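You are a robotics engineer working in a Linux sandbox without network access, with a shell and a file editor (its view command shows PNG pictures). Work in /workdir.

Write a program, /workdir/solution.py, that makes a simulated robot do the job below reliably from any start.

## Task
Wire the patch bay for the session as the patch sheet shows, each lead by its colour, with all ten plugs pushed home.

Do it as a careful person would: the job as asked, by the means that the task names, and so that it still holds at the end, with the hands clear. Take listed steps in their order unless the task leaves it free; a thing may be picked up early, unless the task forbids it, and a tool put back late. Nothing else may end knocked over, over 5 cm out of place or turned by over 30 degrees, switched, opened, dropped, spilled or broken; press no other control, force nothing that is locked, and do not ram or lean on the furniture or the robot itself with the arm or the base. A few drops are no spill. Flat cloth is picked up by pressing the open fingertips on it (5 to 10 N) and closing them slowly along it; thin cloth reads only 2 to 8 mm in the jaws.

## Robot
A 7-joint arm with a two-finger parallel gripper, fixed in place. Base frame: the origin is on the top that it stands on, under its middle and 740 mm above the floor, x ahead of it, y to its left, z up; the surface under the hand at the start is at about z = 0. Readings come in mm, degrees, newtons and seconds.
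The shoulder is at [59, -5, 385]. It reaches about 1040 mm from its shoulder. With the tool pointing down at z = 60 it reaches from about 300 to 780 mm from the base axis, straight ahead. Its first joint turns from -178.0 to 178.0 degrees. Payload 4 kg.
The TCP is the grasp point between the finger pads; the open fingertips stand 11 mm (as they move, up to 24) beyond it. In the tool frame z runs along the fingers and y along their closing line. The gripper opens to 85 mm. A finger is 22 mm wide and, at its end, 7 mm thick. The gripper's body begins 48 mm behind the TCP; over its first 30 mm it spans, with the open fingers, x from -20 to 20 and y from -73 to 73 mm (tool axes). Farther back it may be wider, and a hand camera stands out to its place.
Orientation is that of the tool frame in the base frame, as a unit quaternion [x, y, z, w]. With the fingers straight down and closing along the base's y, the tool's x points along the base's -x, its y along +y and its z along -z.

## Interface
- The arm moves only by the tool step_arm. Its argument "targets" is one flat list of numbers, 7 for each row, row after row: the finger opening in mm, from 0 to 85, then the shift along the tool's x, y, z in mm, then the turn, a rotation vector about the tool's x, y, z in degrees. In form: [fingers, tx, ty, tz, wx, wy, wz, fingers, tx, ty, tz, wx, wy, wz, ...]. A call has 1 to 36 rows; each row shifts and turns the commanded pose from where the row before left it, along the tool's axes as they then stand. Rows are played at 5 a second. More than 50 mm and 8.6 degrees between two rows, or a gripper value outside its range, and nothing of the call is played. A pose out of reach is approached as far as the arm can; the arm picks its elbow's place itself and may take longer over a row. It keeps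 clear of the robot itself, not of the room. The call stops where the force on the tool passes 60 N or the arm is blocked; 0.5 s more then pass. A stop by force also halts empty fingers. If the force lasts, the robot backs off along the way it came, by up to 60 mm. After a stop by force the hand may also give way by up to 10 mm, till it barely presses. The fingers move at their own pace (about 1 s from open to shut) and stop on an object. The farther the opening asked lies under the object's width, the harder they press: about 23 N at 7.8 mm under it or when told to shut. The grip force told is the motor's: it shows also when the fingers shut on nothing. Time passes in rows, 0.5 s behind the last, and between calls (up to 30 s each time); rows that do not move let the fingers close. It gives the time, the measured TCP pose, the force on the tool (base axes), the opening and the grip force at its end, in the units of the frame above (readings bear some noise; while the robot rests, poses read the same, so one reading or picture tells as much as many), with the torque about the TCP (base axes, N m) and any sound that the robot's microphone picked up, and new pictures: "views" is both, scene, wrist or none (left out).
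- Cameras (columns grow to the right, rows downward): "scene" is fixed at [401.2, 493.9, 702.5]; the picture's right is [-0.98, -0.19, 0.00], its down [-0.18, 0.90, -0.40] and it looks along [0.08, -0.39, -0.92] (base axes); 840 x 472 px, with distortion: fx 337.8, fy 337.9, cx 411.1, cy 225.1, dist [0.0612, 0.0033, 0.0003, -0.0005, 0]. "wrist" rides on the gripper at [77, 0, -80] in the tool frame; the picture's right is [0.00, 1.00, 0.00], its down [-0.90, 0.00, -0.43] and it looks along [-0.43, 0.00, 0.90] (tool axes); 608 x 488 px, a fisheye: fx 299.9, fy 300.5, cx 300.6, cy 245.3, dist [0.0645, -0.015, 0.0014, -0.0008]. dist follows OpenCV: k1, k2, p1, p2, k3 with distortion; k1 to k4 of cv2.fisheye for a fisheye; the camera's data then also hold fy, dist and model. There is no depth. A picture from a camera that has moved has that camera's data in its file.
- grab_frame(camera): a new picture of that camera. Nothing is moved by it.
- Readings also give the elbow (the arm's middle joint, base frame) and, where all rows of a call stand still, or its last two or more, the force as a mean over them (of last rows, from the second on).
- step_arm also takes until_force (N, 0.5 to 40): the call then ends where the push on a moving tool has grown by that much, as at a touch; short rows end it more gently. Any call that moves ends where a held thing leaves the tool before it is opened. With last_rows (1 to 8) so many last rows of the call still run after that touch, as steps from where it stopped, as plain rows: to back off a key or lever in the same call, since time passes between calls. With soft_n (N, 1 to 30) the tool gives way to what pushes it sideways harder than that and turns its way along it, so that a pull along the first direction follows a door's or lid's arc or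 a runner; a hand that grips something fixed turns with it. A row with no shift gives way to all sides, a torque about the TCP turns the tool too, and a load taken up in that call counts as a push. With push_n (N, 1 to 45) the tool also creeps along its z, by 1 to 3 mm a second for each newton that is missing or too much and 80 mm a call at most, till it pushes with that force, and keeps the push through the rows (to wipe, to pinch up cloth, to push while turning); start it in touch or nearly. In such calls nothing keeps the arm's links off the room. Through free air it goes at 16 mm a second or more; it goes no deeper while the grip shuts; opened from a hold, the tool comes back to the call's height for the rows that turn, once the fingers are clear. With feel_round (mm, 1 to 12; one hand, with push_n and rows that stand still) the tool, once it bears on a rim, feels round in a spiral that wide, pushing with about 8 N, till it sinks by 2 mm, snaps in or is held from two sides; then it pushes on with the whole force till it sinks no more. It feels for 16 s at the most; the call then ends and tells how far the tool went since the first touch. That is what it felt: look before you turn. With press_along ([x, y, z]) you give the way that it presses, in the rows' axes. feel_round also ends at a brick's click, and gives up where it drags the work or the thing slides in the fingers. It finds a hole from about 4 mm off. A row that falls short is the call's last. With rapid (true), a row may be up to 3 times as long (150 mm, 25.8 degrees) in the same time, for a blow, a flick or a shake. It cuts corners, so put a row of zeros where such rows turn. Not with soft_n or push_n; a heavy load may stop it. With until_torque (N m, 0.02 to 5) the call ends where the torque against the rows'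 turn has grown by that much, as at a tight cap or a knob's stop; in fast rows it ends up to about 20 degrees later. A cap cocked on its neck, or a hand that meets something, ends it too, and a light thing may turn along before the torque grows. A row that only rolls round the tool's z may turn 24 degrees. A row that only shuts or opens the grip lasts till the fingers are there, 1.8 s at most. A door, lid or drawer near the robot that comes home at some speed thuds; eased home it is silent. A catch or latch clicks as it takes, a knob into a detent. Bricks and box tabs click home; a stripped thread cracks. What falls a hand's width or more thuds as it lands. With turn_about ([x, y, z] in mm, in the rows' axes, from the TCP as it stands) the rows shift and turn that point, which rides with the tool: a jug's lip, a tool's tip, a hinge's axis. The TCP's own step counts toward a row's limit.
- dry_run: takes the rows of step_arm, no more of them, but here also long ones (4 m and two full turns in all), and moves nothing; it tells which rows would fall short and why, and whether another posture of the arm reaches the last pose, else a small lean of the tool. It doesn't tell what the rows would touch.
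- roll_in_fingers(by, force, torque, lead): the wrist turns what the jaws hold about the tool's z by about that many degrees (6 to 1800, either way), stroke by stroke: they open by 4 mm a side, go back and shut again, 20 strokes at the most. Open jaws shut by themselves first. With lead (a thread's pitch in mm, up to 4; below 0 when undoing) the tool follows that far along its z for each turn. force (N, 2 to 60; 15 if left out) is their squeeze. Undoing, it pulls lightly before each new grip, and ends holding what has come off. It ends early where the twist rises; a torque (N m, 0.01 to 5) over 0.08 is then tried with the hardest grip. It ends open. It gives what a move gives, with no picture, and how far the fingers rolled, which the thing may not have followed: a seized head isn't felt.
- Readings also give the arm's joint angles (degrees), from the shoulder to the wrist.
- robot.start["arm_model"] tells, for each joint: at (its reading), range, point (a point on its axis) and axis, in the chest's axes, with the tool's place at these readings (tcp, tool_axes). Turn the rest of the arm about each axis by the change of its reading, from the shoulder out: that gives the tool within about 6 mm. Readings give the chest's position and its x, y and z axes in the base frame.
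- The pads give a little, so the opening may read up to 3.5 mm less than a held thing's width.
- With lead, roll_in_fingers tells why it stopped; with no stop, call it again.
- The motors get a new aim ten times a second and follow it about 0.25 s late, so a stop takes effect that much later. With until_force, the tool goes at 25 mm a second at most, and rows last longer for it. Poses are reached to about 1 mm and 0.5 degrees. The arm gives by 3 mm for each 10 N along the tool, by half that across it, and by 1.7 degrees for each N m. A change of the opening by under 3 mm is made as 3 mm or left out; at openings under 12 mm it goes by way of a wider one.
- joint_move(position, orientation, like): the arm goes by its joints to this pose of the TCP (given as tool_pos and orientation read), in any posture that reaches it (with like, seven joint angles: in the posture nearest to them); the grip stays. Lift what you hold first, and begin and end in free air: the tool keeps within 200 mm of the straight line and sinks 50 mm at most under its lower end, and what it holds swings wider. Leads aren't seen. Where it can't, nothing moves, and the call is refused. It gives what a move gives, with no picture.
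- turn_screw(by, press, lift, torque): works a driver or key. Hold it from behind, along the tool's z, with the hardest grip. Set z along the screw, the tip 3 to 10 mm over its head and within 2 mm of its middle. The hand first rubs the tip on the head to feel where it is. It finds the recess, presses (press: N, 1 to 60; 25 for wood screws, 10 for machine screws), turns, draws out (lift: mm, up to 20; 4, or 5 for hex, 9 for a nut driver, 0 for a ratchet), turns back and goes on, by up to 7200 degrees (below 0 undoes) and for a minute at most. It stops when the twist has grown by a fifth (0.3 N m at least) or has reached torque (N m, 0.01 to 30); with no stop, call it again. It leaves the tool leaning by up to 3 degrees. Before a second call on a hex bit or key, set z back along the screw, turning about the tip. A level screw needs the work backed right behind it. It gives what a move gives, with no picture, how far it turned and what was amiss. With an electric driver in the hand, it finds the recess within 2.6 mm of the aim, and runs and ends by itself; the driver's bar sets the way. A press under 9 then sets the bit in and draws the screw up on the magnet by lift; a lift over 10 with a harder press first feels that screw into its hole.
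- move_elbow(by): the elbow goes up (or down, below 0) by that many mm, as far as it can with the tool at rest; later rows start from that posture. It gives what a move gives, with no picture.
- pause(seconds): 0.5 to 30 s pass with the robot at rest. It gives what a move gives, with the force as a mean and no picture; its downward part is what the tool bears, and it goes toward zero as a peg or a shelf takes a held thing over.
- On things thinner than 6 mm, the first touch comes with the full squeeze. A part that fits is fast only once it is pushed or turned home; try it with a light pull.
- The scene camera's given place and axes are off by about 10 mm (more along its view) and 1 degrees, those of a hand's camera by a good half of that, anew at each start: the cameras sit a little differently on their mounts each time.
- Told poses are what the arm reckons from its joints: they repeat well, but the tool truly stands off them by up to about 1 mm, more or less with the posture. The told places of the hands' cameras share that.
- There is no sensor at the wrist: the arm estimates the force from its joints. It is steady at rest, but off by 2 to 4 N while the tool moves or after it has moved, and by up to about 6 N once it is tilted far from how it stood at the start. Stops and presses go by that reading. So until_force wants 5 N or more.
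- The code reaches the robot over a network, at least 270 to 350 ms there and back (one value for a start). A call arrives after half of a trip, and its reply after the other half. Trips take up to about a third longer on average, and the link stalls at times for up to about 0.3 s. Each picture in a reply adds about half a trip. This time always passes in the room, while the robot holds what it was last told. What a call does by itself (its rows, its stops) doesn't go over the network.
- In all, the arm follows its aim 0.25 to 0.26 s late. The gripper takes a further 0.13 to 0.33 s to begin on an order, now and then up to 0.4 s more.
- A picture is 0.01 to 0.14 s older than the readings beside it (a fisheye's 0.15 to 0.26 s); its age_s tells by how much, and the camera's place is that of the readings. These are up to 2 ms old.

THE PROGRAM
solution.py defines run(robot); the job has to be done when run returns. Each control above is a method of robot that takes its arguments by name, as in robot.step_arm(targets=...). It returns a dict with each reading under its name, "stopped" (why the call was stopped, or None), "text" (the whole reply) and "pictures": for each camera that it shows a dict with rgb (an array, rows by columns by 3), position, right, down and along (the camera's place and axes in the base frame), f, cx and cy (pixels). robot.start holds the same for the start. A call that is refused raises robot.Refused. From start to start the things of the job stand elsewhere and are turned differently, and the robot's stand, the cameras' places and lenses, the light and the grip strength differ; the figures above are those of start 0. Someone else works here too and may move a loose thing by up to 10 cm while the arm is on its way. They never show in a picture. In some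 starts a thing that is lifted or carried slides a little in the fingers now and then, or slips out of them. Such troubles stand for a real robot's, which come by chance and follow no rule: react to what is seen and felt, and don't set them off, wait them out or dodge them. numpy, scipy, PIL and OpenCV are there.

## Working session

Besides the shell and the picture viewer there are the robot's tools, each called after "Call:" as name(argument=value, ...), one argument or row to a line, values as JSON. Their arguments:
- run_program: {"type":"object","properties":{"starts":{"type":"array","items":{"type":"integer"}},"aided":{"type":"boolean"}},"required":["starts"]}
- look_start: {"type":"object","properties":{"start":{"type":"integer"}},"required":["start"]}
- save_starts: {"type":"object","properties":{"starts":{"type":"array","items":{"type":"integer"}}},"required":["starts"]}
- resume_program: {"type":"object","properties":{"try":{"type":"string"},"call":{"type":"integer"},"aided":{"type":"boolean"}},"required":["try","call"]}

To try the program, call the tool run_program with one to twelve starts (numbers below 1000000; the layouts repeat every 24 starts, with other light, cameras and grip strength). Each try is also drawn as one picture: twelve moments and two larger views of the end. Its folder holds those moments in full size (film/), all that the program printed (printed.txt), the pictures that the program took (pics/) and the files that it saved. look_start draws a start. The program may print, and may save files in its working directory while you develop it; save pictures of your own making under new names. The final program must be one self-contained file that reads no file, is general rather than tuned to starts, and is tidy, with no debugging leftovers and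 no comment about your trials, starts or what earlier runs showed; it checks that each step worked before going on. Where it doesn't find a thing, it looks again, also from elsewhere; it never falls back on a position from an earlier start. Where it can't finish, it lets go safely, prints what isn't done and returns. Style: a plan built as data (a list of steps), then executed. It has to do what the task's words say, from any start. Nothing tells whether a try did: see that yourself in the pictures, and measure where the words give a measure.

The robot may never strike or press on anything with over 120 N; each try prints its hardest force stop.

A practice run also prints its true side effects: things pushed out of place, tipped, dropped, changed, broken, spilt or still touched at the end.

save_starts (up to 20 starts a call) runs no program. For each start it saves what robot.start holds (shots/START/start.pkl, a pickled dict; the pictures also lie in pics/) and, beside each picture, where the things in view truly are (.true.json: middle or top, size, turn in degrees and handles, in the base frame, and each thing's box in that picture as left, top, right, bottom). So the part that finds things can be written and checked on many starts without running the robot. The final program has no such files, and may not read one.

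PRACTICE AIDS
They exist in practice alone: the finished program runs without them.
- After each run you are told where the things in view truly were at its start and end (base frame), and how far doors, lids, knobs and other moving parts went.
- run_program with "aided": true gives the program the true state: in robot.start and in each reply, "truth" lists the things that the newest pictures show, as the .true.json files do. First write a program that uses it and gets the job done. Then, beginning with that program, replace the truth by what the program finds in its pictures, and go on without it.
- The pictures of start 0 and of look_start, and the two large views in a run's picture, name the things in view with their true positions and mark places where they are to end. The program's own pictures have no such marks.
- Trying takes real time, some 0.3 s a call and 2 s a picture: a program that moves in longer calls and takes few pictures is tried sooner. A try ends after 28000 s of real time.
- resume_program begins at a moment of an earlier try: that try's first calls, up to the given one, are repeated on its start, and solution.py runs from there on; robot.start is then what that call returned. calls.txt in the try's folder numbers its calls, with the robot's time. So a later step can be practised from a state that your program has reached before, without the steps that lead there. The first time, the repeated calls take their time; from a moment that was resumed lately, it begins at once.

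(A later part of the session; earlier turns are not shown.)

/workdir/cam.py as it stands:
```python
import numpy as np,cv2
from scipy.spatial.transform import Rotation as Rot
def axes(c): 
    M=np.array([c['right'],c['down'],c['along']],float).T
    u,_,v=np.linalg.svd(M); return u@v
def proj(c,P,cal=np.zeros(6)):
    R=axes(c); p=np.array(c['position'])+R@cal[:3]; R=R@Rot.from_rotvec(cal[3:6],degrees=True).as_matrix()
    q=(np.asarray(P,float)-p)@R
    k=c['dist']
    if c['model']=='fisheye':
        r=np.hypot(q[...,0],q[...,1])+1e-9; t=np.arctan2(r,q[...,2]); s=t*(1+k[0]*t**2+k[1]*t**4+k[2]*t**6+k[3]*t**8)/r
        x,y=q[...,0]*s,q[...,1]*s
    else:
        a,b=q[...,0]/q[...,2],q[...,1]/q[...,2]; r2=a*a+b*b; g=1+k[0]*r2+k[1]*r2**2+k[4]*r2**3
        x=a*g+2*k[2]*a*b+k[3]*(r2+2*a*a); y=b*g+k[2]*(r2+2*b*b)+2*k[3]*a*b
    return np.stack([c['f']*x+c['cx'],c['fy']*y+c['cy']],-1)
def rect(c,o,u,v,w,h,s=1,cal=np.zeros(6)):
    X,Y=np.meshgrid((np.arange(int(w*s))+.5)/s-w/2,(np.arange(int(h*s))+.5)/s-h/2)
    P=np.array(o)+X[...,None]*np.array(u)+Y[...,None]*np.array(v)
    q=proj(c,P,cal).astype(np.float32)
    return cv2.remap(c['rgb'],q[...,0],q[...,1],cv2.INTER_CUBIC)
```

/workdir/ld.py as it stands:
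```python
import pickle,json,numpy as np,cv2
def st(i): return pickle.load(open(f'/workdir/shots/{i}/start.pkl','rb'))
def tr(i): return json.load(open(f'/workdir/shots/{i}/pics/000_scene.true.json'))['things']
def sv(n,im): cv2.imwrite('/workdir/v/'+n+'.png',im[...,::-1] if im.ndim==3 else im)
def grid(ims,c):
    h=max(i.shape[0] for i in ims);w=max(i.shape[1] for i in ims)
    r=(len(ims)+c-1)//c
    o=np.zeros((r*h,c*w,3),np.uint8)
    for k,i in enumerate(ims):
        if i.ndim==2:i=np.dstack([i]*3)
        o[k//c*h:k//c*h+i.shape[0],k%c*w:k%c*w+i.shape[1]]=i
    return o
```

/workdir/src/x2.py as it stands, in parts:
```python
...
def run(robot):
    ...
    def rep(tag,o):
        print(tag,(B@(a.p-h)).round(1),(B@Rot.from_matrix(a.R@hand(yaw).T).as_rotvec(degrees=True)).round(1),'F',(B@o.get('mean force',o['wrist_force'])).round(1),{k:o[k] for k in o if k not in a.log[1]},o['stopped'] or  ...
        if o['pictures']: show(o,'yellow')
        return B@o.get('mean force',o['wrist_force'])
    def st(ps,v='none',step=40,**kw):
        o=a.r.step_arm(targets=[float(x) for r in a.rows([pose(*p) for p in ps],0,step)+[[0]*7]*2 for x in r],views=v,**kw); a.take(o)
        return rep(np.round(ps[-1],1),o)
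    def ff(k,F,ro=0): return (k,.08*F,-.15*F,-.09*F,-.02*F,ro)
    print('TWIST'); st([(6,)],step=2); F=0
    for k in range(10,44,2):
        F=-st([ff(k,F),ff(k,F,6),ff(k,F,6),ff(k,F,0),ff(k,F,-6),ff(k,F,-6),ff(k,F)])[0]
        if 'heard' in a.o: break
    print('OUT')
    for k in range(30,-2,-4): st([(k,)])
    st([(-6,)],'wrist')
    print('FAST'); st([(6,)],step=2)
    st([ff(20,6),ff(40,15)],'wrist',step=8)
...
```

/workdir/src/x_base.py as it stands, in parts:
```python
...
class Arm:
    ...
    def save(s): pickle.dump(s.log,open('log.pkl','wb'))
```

```bash
cd /workdir; python3 -c "
from ld import *
sv('a',grid([cv2.resize(st(i)['pictures']['wrist']['rgb'],None,fx=.5,fy=.5,interpolation=cv2.INTER_AREA) for i in range(24)],6))
for i in range(24):
  w=st(i)['pictures']['wrist'];s=st(i)['pictures']['scene'];print(i,w['f'],w['cx'],w['cy'],w['dist'],w['rgb'].shape,(w['position']-st(i)['tool_pos']).round(1),s['f'],s['dist'][:2],s['model'])
from cam import *
ims=[]
for i in (3,9,12,22):
  for zz in (0,80,100):
    im=rect(st(i)['pictures']['scene'],[50,100,zz],[1,0,0],[0,-1,0],400,550,.75)
    for x in range(-100,300,100): cv2.line(im,(int((x+150)*.75),0),(int((x+150)*.75),999),(255,0,0) if x==0 else (0,255,0),1)
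    for y in range(-100,400,100): cv2.line(im,(0,int((375-y)*.75)),(999,int((375-y)*.75)),(255,0,0) if y==0 else (0,255,0),1)
    ims.append(im)
sv('b',grid(ims,6))
"
```

```text
0 299.9 300.6 245.3 [ 0.0645 -0.015   0.0014 -0.0008] (488, 608, 3) [-76.9   0.1  81. ] 337.8 [0.0612 0.0033] radial
1 299.9 300.6 245.3 [ 0.0645 -0.015   0.0014 -0.0008] (488, 608, 3) [-76.9   0.1  81. ] 376.2 [0.0612 0.0033] radial
2 299.9 300.6 245.3 [ 0.0645 -0.015   0.0014 -0.0008] (488, 608, 3) [-77.1   0.1  80.9] 268.3 [0.0612 0.0033] radial
3 299.9 300.6 245.3 [ 0.0645 -0.015   0.0014 -0.0008] (488, 608, 3) [-76.7   0.4  81.1] 317.8 [0.0612 0.0033] radial
4 299.9 300.6 245.3 [ 0.0645 -0.015   0.0014 -0.0008] (488, 608, 3) [-76.7  -0.2  81. ] 312.8 [0.0612 0.0033] radial
5 299.9 300.6 245.3 [ 0.0645 -0.015   0.0014 -0.0008] (488, 608, 3) [-77.2   0.2  81.5] 283.5 [0.0612 0.0033] radial
6 299.9 300.6 245.3 [ 0.0645 -0.015   0.0014 -0.0008] (488, 608, 3) [-76.5   0.   81.3] 293.2 [0.0612 0.0033] radial
7 299.9 300.6 245.3 [ 0.0645 -0.015   0.0014 -0.0008] (488, 608, 3) [-76.9  -0.1  81. ] 357.9 [0.0612 0.0033] radial
8 299.9 300.6 245.3 [ 0.0645 -0.015   0.0014 -0.0008] (488, 608, 3) [-76.6   0.1  81.2] 252.3 [0.0612 0.0033] radial
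9 299.9 300.6 245.3 [ 0.0645 -0.015   0.0014 -0.0008] (488, 608, 3) [-76.9  -0.7  81.3] 362.9 [0.0612 0.0033] radial
10 299.9 300.6 245.3 [ 0.0645 -0.015   0.0014 -0.0008] (488, 608, 3) [-76.8   0.   81. ] 340.4 [0.0612 0.0033] radial
11 299.9 300.6 245.3 [ 0.0645 -0.015   0.0014 -0.0008] (488, 608, 3) [-77.   -0.2  81. ] 285.7 [0.0612 0.0033] radial
12 299.9 300.6 245.3 [ 0.0645 -0.015   0.0014 -0.0008] (488, 608, 3) [-75.2   0.1  77.4] 361.5 [0.0612 0.0033] radial
13 299.9 300.6 245.3 [ 0.0645 -0.015   0.0014 -0.0008] (488, 608, 3) [-77.4   0.6  80.9] 359.1 [0.0612 0.0033] radial
14 299.9 300.6 245.3 [ 0.0645 -0.015   0.0014 -0.0008] (488, 608, 3) [-77.2   0.4  81.5] 348.5 [0.0612 0.0033] radial
15 299.9 300.6 245.3 [ 0.0645 -0.015   0.0014 -0.0008] (488, 608, 3) [-77.    0.4  81.4] 344.7 [0.0612 0.0033] radial
16 299.9 300.6 245.3 [ 0.0645 -0.015   0.0014 -0.0008] (488, 608, 3) [-77.2  -0.1  81. ] 340.0 [0.0612 0.0033] radial
17 299.9 300.6 245.3 [ 0.0645 -0.015   0.0014 -0.0008] (488, 608, 3) [-76.8   0.2  81.3] 283.4 [0.0612 0.0033] radial
18 299.9 300.6 245.3 [ 0.0645 -0.015   0.0014 -0.0008] (488, 608, 3) [-76.8   0.2  81. ] 294.1 [0.0612 0.0033] radial
19 299.9 300.6 245.3 [ 0.0645 -0.015   0.0014 -0.0008] (488, 608, 3) [-77.2  -0.4  80.9] 326.7 [0.0612 0.0033] radial
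20 299.9 300.6 245.3 [ 0.0645 -0.015   0.0014 -0.0008] (488, 608, 3) [-77.   -0.3  81.3] 362.2 [0.0612 0.0033] radial
21 299.9 300.6 245.3 [ 0.0645 -0.015   0.0014 -0.0008] (488, 608, 3) [-77.   -0.1  81.2] 392.7 [0.0612 0.0033] radial
22 299.9 300.6 245.3 [ 0.0645 -0.015   0.0014 -0.0008] (488, 608, 3) [-76.8  -0.5  81.3] 387.6 [0.0612 0.0033] radial
23 299.9 300.6 245.3 [ 0.0645 -0.015   0.0014 -0.0008] (488, 608, 3) [-77.4  -0.4  81.4] 309.6 [0.0612 0.0033] radial
```

View /workdir/v/a.png

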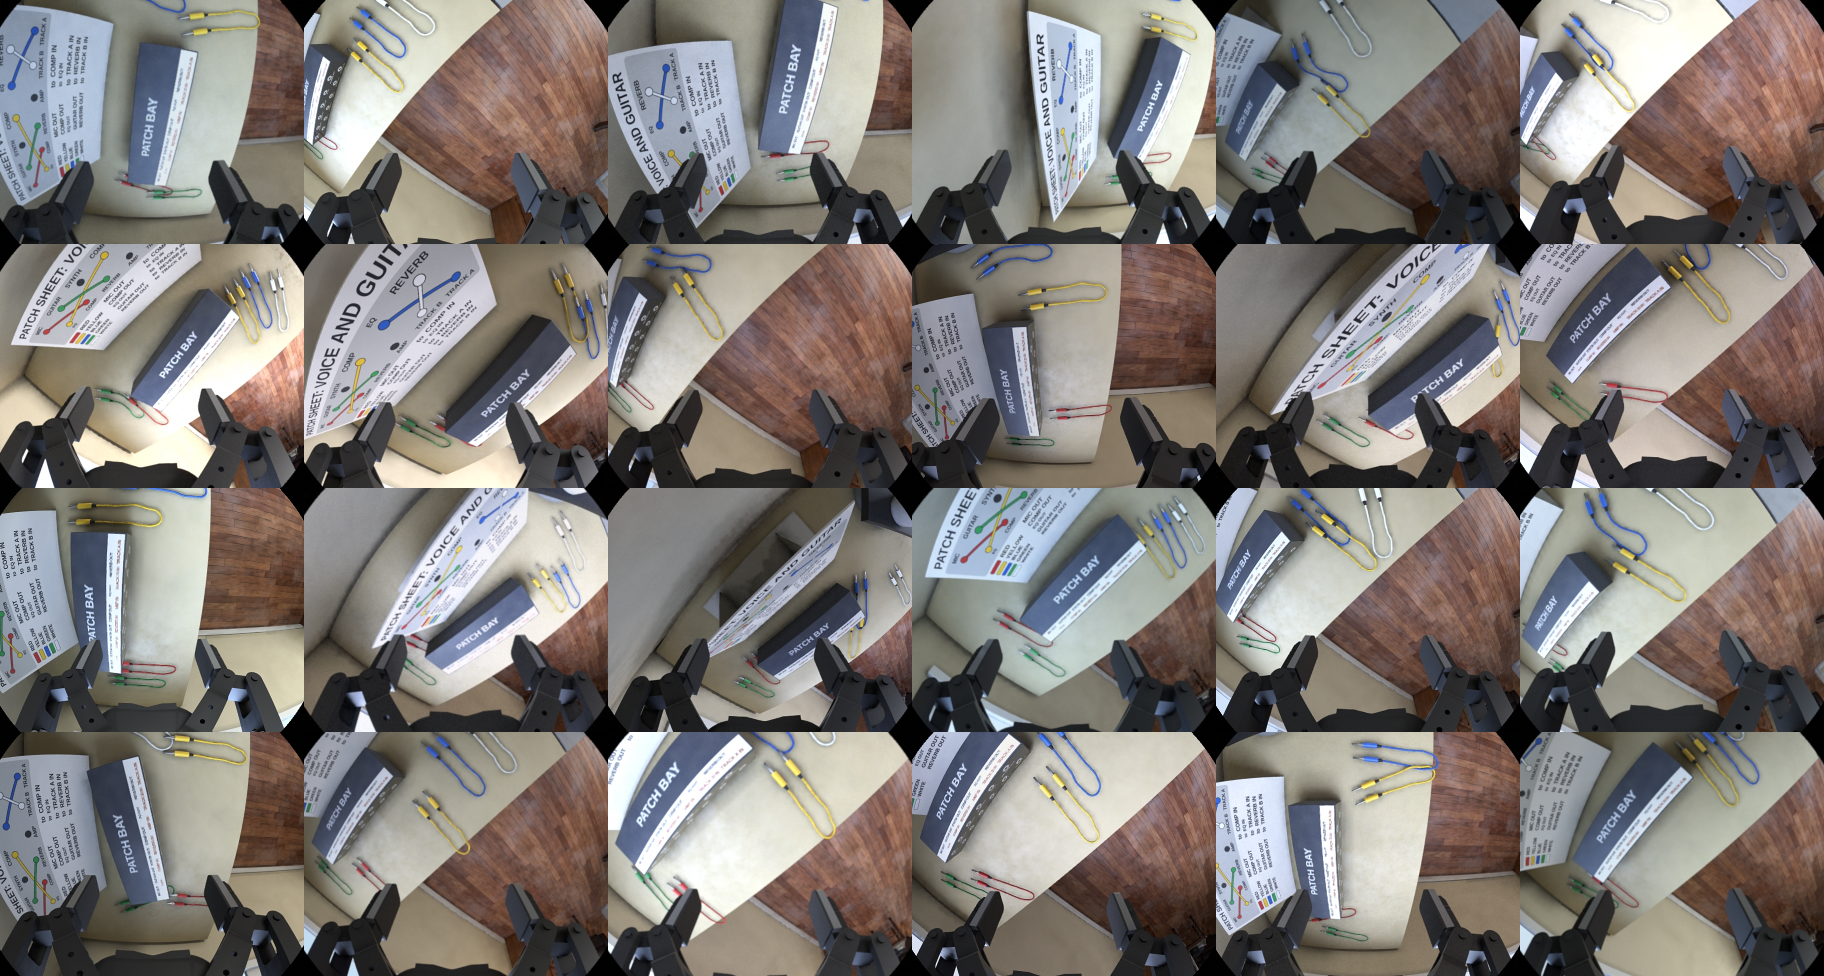

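View /workdir/v/b.png

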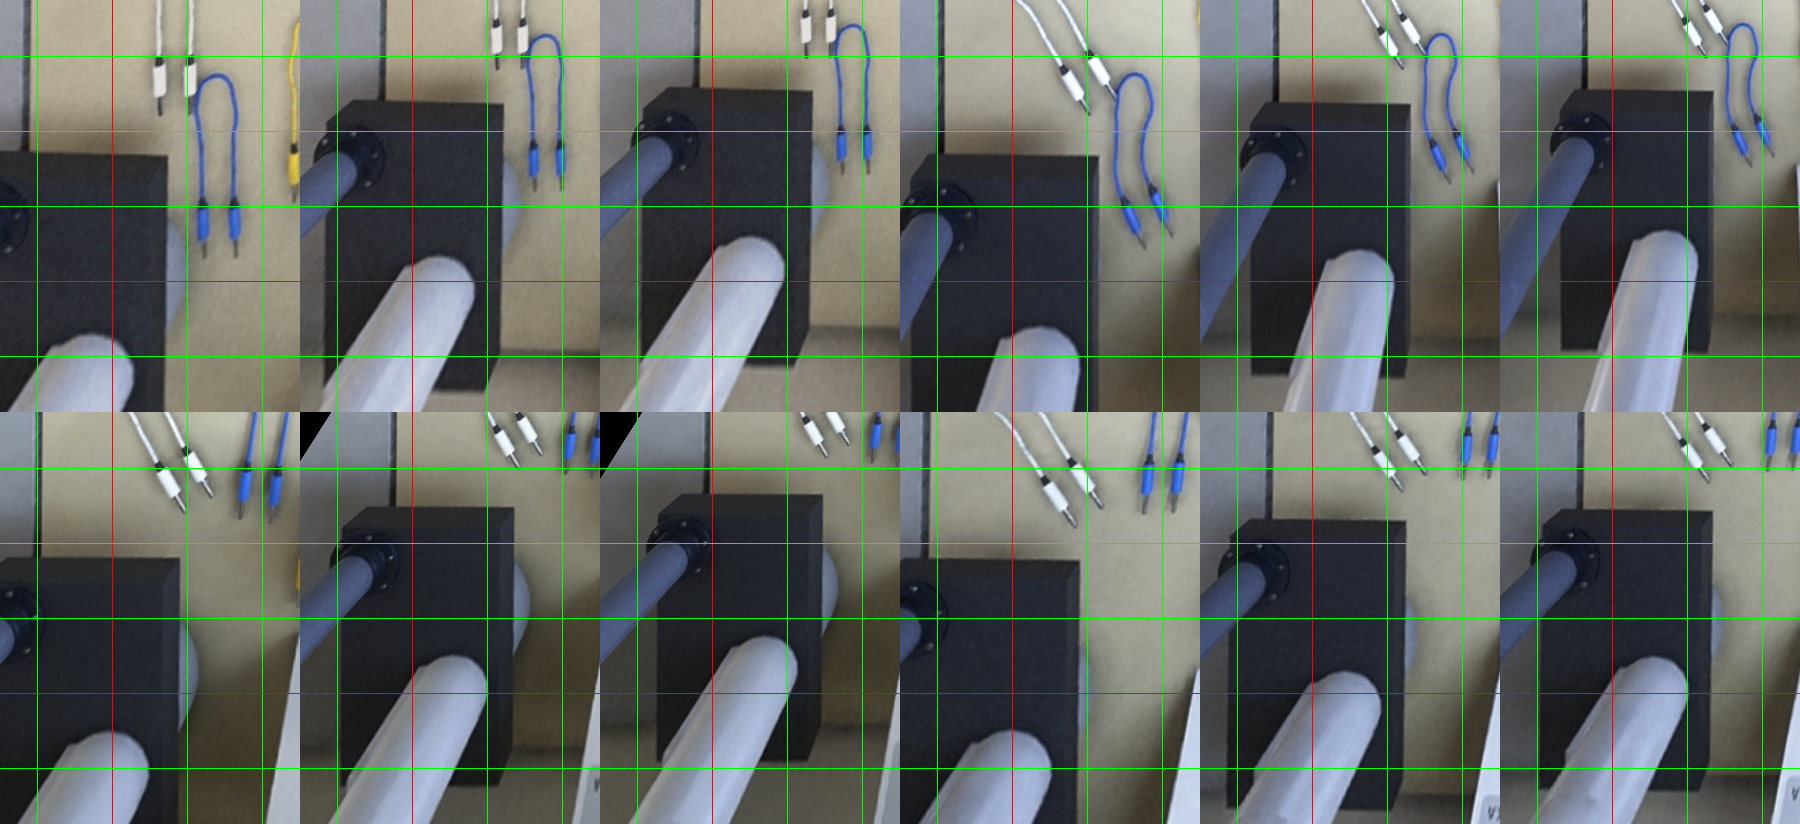

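```bash
cd /workdir; python3 - <<'E'
s=open('src/x2.py').read()
s=s[:s.index("    print('TWIST')")]
s+='''    for dl,dz in ((1.5,0),(2.5,0),(3.5,0),(-1.5,0),(-2.5,0),(0,1.5),(0,2.5),(0,-1.5),(0,-2.5),(0,-3.5)):
        st([(-3,0,0),(-3,dl,dz),(-3,dl,dz),(7,dl,dz)],step=2)
    print('DITHER')
    for dl,dz in ((3,0),(0,3),(0,-3),(0,4.5),(0,-4.5)):
        st([(-3,0,0),(-3,0,0),(-3,dl,dz),(0,dl,dz)]+[(2+i*.08,dl+i*.22*np.cos(i*.9),dz+i*.22*np.sin(i*.9)) for i in range(26)]+[(7,dl,dz)])
    print('PITCHED')
    for pi in (4,-4):
        st([(-3,0,0),(-3,0,0,pi),(-3,0,0,pi),(7,0,0,pi)],step=2)
        st([(16,0,0,pi)],step=2)
        st([(26,0,0,pi)],step=2)
    a.save()
'''
open('src/x2.py','w').write(s)
E
cat src/x_base.py src/x2.py > solution.py
```

```text
(no output)
```

Call:
resume_program(
  try="005_start0",
  call=13,
  aided=true,
)

```text
start 0: the program ran to its end; ended at 127 s after 22 calls; force stops 0; side effects: yellow patch a is still touched; picture: runs/010_start0/film.png
truly, at the start (base frame, mm): red patch lead middle [849.0, 168.0, 3.0]; red plug middle [812.0, 49.0, 7.0], turned 153.0 degrees; red plug middle [775.0, 68.0, 7.0], turned 153.0 degrees; yellow patch lead middle [255.0, 387.0, 3.0]; yellow plug middle [304.0, 272.0, 7.0], turned -166.0 degrees; yellow plug middle [263.0, 262.0, 7.0], turned -166.0 degrees; blue patch lead middle [209.0, 173.0, 3.0]; blue plug middle [179.0, 52.0, 7.0], turned 156.0 degrees; blue plug middle [141.0, 69.0, 7.0], turned 156.0 degrees; green patch lead middle [892.0, 296.0, 4.0]; green plug middle [906.0, 172.0, 7.0], turned 177.0 degrees; green plug middle [867.0, 174.0, 8.0], turned 178.0 degrees; white patch lead middle [83.0, 395.0, 3.0]; white plug middle [127.0, 279.0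, 7.0], turned -169.0 degrees; white plug middle [86.0, 271.0, 7.0], turned -169.0 degrees; patch bay middle [537.0, 167.0, 46.0], turned 172.0 degrees
truly, at the end (base frame, mm): red patch lead middle [849.0, 168.0, 3.0]; red plug middle [812.0, 49.0, 7.0], turned 153.0 degrees; red plug middle [775.0, 68.0, 7.0], turned 153.0 degrees; yellow patch lead middle [658.0, 384.0, 10.0]; yellow plug middle [673.0, 232.0, 31.0], turned 173.0 degrees; yellow plug middle [506.0, 372.0, 7.0], turned 108.0 degrees; blue patch lead middle [209.0, 173.0, 3.0]; blue plug middle [179.0, 52.0, 7.0], turned 156.0 degrees; blue plug middle [141.0, 69.0, 7.0], turned 156.0 degrees; green patch lead middle [892.0, 296.0, 4.0]; green plug middle [906.0, 172.0, 7.0], turned 177.0 degrees; green plug middle [867.0, 174.0, 8.0], turned 178.0 degrees; white patch lead middle [83.0, 395.0, 3.0]; white plug middle [127.0, 279.0, 7.0], turned -169.0 degrees; white plug middle [86.0, 271.0, 7.0], turned -169.0 degrees; patch bay middle [537.0, 167.0, 46.0], turned 172.0 degrees
go [677.8 267.4  49.8] err [ 0.2 -0.3  0.6] [0.  0.  0.2] F [0.0, 1.4, -0.8] w 13.6 22.5 t 30.7 [19.9, 72.5, -9.7, 47.4, 10.6, 60.8, 53.7]
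[7.  1.5 0. ] [ 6.5  0.8 -0.1] [-0.2 -0.  -0.4] F [-2.1 -3.2 -0.1] {}  33.7
[7.  2.5 0. ] [ 6.6  0.9 -0.2] [-0.3 -0.  -0.4] F [-3.8 -4.2  0.1] {}  37.9
[7.  3.5 0. ] [ 6.2  1.3 -0.6] [-0.4  0.1 -0.4] F [-2.5 -4.7  0.4] {}  42.1
[ 7.  -1.5  0. ] [ 1.8 -1.3  0.7] [0.1 0.8 0.1] F [-8.1  0.9 -5. ] {}  46.1
[ 7.  -2.5  0. ] [ 1.4 -2.   1.1] [0.2 0.7 0.1] F [-7.1  0.8 -3.5] {}  50.1
[7.  0.  1.5] [ 1.7 -0.5  1.5] [-0.1  0.8  0.1] F [-7.9  0.7 -3.2] {}  54.2
[7.  0.  2.5] [ 0.6 -0.1  3.8] [0.  0.9 0.1] F [-8.8  2.2 -4.7] {}  58.4
[ 7.   0.  -1.5] [ 6.8 -0.1 -0.5] [ 0.   0.  -0.2] F [-2.4 -0.2 -1.1] {}  62.4
[ 7.   0.  -2.5] [ 5.9  0.2 -1.1] [ 0.  -0.2 -0.2] F [-2.8 -0.8  0.1] {}  66.6
[ 7.   0.  -3.5] [ 6.4  0.4 -2.1] [ 0.  -0.2 -0.2] F [-3.7 -1.5 -0.4] {}  70.8
DITHER
[7 3 0] [6.2 0.6 0.1] [-0.2 -0.1 -0.4] F [-3.2 -4.2 -1.2] {}  78.3
[7 0 3] [7.1 0.2 4.3] [-0.1 -0.1 -0.2] F [-3.1 -2.7  1.5] {}  85.7
[ 7  0 -3] [ 7.   0.1 -1. ] [ 0.   0.  -0.2] F [-1.2 -1.   0.9] {}  93.1
[7.  0.  4.5] [ 8.8 -0.4  4.4] [ 0.   0.  -0.2] F [-3.7 -1.3 -1.8] {}  100.5
[ 7.   0.  -4.5] [ 1.  -1.   0.9] [ 0.1  0.5 -0.1] F [-10.2  -2.2   4.4] {}  107.9
PITCHED
[7 0 0 4] [ 2.2 -1.4  3.3] [0.2 4.7 0.2] F [-10.6  -0.9  -0.7] {}  112.2
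[16  0  0  4] [10.4 -0.5  5.1] [0.2 4.6 0.2] F [-12.9   1.1   0.7] {}  114.4
[26  0  0  4] [11.  -0.8  5.9] [0.5 5.5 0.5] F [-24.6   5.1  -1.3] {}  116.6
[ 7  0  0 -4] [ 8.1 -0.1 -3.2] [-0.1 -3.9 -0.1] F [-2.6  0.9 -1.8] {}  122.8
[16  0  0 -4] [10.2 -0.2 -2.6] [-0.  -3.2  0. ] F [-10.4   1.1  -2.3] {}  125.0
[26  0  0 -4] [17.3 -0.4 -1.5] [ 0.1 -2.8  0.2] F [-13.    2.   -1.1] {}  127.2
```

```bash
cd /workdir; head -5 runs/010*/printed.txt | cut -c1-260; cat > t2.py <<'E'
from ld import *; from cam import *
L=pickle.load(open('runs/004_start0/log.pkl','rb'))
cal=np.array([0.97,-3.3,17.02,-0.3,-0.26,0.54])
w=L[0]['pictures']['wrist']
def fr(yaw):
    f=np.array([np.cos(np.radians(yaw+90)),np.sin(np.radians(yaw+90)),0]); return f,np.array([-f[1],f[0],0])
z=np.array([0,0,1.])
f,l=fr(172)
a=rect(w,[537,167,92],-l,-f,440,160,2,cal)
f,l=fr(168)
ims=[a]
up=(193*f+265*z)/np.hypot(193,265)
ims.append(rect(w,[467,-75,133],-l,-up,440,350,2,cal))
ims.append(rect(L[2]['pictures']['wrist'],[467,-75,133],-l,-up,440,350,2,cal))
f,l=fr(-177);up=(193*f+265*z)/np.hypot(193,265)
ims.append(rect(st(3)['pictures']['scene'],[552,-111,133],-l,-up,440,350,2))
sv('a',grid(ims,2))
E
python3 t2.py
```

```text
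go [677.8 267.4  49.8] err [ 0.2 -0.3  0.6] [0.  0.  0.2] F [0.0, 1.4, -0.8] w 13.6 22.5 t 30.7 [19.9, 72.5, -9.7, 47.4, 10.6, 60.8, 53.7]
[7.  1.5 0. ] [ 6.5  0.8 -0.1] [-0.2 -0.  -0.4] F [-2.1 -3.2 -0.1] {}  33.7
[7.  2.5 0. ] [ 6.6  0.9 -0.2] [-0.3 -0.  -0.4] F [-3.8 -4.2  0.1] {}  37.9
[7.  3.5 0. ] [ 6.2  1.3 -0.6] [-0.4  0.1 -0.4] F [-2.5 -4.7  0.4] {}  42.1
[ 7.  -1.5  0. ] [ 1.8 -1.3  0.7] [0.1 0.8 0.1] F [-8.1  0.9 -5. ] {}  46.1
```

View /workdir/v/a.png

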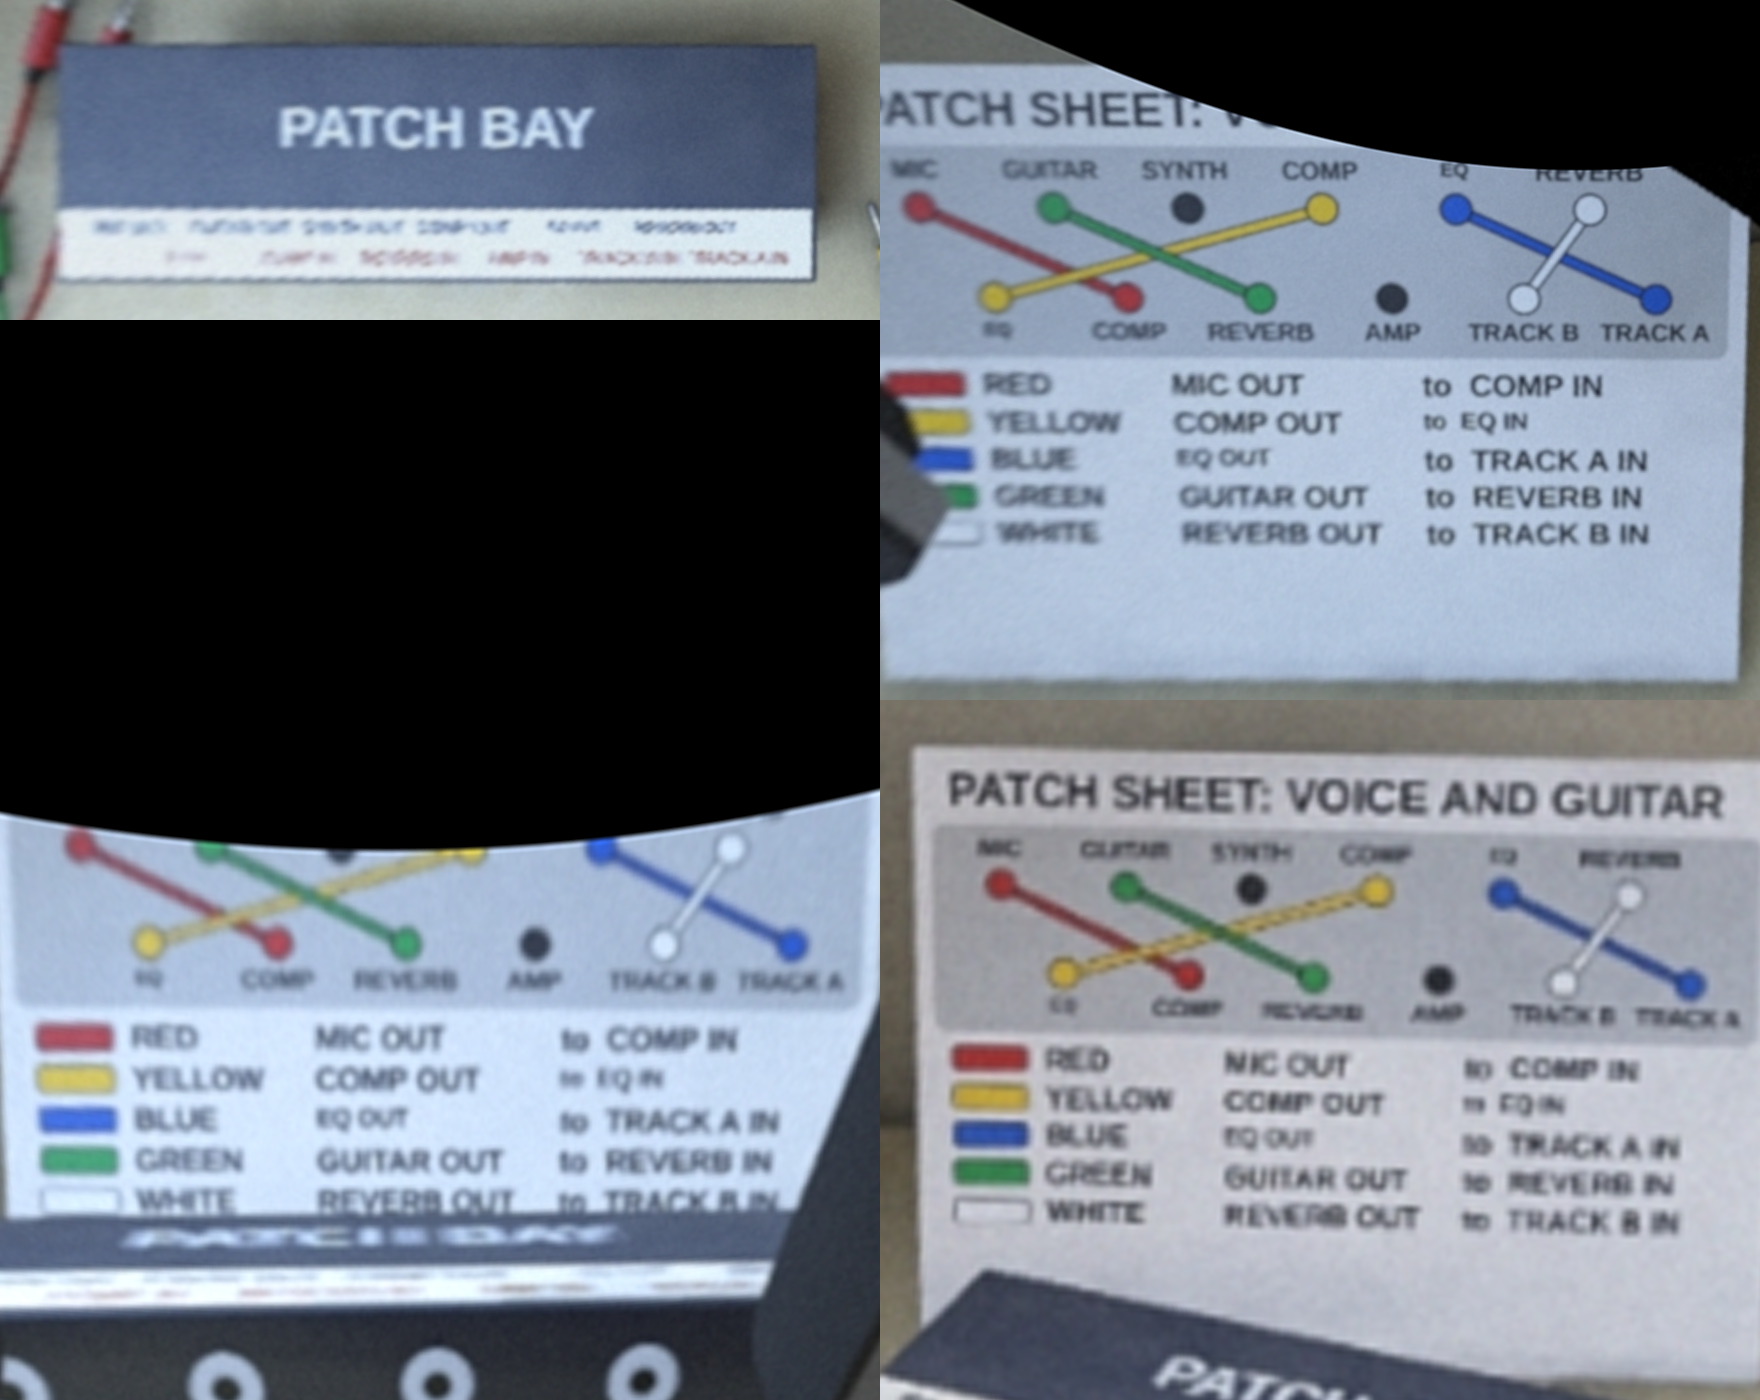

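```bash
cd /workdir; cat > t2.py <<'E'
from ld import *; from cam import *
for i in range(24):
    s=st(i);p=s['tool_pos'];print(i,round(np.degrees(np.arctan2(p[1],p[0]-60))),s['joint angles'])
def balls(w):
    h=w/2; tip=24.4-13.4*(max(w-8,0)/77)**2.2
    o=[]
    for sx in(-1,1):
      for sy in(-1,1):
        for x,y,z,r in ((10,h+1,tip-1,1),(10,h+6,tip-1,1),(6,h+7,tip-15,6),(6,h+9,tip-30,7),(7,h+25,tip-51,8),(12,h+7,tip-45,8),(4,(h+25+57)/2,(tip-51-68)/2,10),(5,57,-68,10),(0,22,-68,20),(14+sx*0,0,-112,0)):
            o.append((sx*x,sy*y,z,r))
    o+=[(0,0,-112,40),(0,0,-170,48),(0,0,-230,48),(0,0,-300,48),(85,0,-97,32),(-55,0,-105,28),(62,25,-170,28),(62,-25,-170,28)]
    return np.array(o)
ims=[]
def draw(o,c,cal=np.zeros(6),s=3):
    R=Rot.from_quat(o['orientation']).as_matrix();b=balls(o['width']);P=b[:,:3]@R.T+o['tool_pos']
    c=o['pictures'][c];q=proj(c,P,cal); im=cv2.resize((255*(c['rgb']/255.)**.6).astype(np.uint8),None,fx=s,fy=s,interpolation=cv2.INTER_CUBIC)
    for u,p,r in zip(q,P,b[:,3]):
        if c['model']=='fisheye' and r>15: continue
        cv2.circle(im,tuple(((u+.5)*s).astype(int)),int(s*r*c['f']/np.linalg.norm(p-c['position'])),(255,0,0),1)
    if c['model']!='fisheye':
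        u=(proj(c,R@[0,0,-80]+o['tool_pos'])*s).astype(int); im=im[max(0,u[1]-280):u[1]+280,max(0,u[0]-300):u[0]+300]
    ims.append(im)
for i in (12,22,16): draw(st(i),'scene',s=2.5)
L=pickle.load(open('runs/005_start0/log.pkl','rb'))
cal=np.array([0.97,-3.3,17.02,-0.3,-0.26,0.54])
draw(L[1],'wrist',cal,1);draw(L[0],'wrist',cal,1);draw(st(9),'scene',s=2.5)
sv('a',grid(ims,3))
E
python3 t2.py
```

```text
0 22 [-9.9, 23.8, -45.1, 97.1, 18.1, 66.6, 140.0]
1 34 [23.9, 27.3, -16.5, 75.5, 7.6, 78.3, 139.9]
2 8 [-23.9, 39.8, -58.4, 81.0, 33.9, 77.8, 144.5]
3 -18 [11.5, 22.0, 42.2, 89.2, -15.1, 74.6, -147.3]
4 22 [-15.7, 18.5, -49.9, 97.7, 14.9, 70.6, 142.3]
5 32 [21.8, 27.5, -15.7, 77.7, 7.4, 75.7, 142.3]
6 -41 [-33.1, 26.7, 13.5, 75.4, -6.0, 78.5, -133.5]
7 -48 [-45.2, 31.3, 4.0, 84.9, -2.4, 63.9, -130.3]
8 23 [-0.2, 32.0, -39.5, 80.3, 20.5, 74.9, 139.7]
9 45 [39.3, 17.4, -7.7, 92.7, 2.4, 70.1, 132.6]
10 -59 [-56.6, 32.4, 3.8, 83.0, -2.2, 64.7, -119.2]
11 -5 [22.7, 31.6, 45.7, 85.8, -23.2, 72.3, -154.1]
12 38 [29.0, 31.2, -14.6, 84.9, 8.3, 65.0, 134.9]
13 -46 [-44.3, 16.0, 2.6, 91.9, -0.9, 72.0, -133.0]
14 -61 [-58.7, 22.8, 4.2, 82.4, -1.6, 74.9, -117.0]
15 -41 [-32.7, 26.8, 13.8, 76.0, -6.2, 77.9, -133.6]
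16 17 [-11.3, 33.9, -48.8, 79.2, 25.4, 78.2, 142.3]
17 18 [-18.1, 25.1, -50.4, 102.2, 21.5, 62.9, 140.3]
18 23 [-5.5, 28.2, -42.7, 90.0, 20.0, 69.7, 139.2]
19 4 [-37.2, 29.8, -65.6, 88.9, 27.5, 79.1, 149.2]
20 -11 [18.5, 36.5, 49.1, 91.0, -29.4, 66.2, -142.8]
21 -9 [20.1, 31.2, 46.3, 87.3, -23.3, 71.5, -150.5]
22 42 [31.6, 17.4, -12.9, 94.4, 4.1, 68.7, 134.7]
23 -12 [18.0, 31.2, 50.7, 81.9, -24.2, 78.2, -146.5]
```

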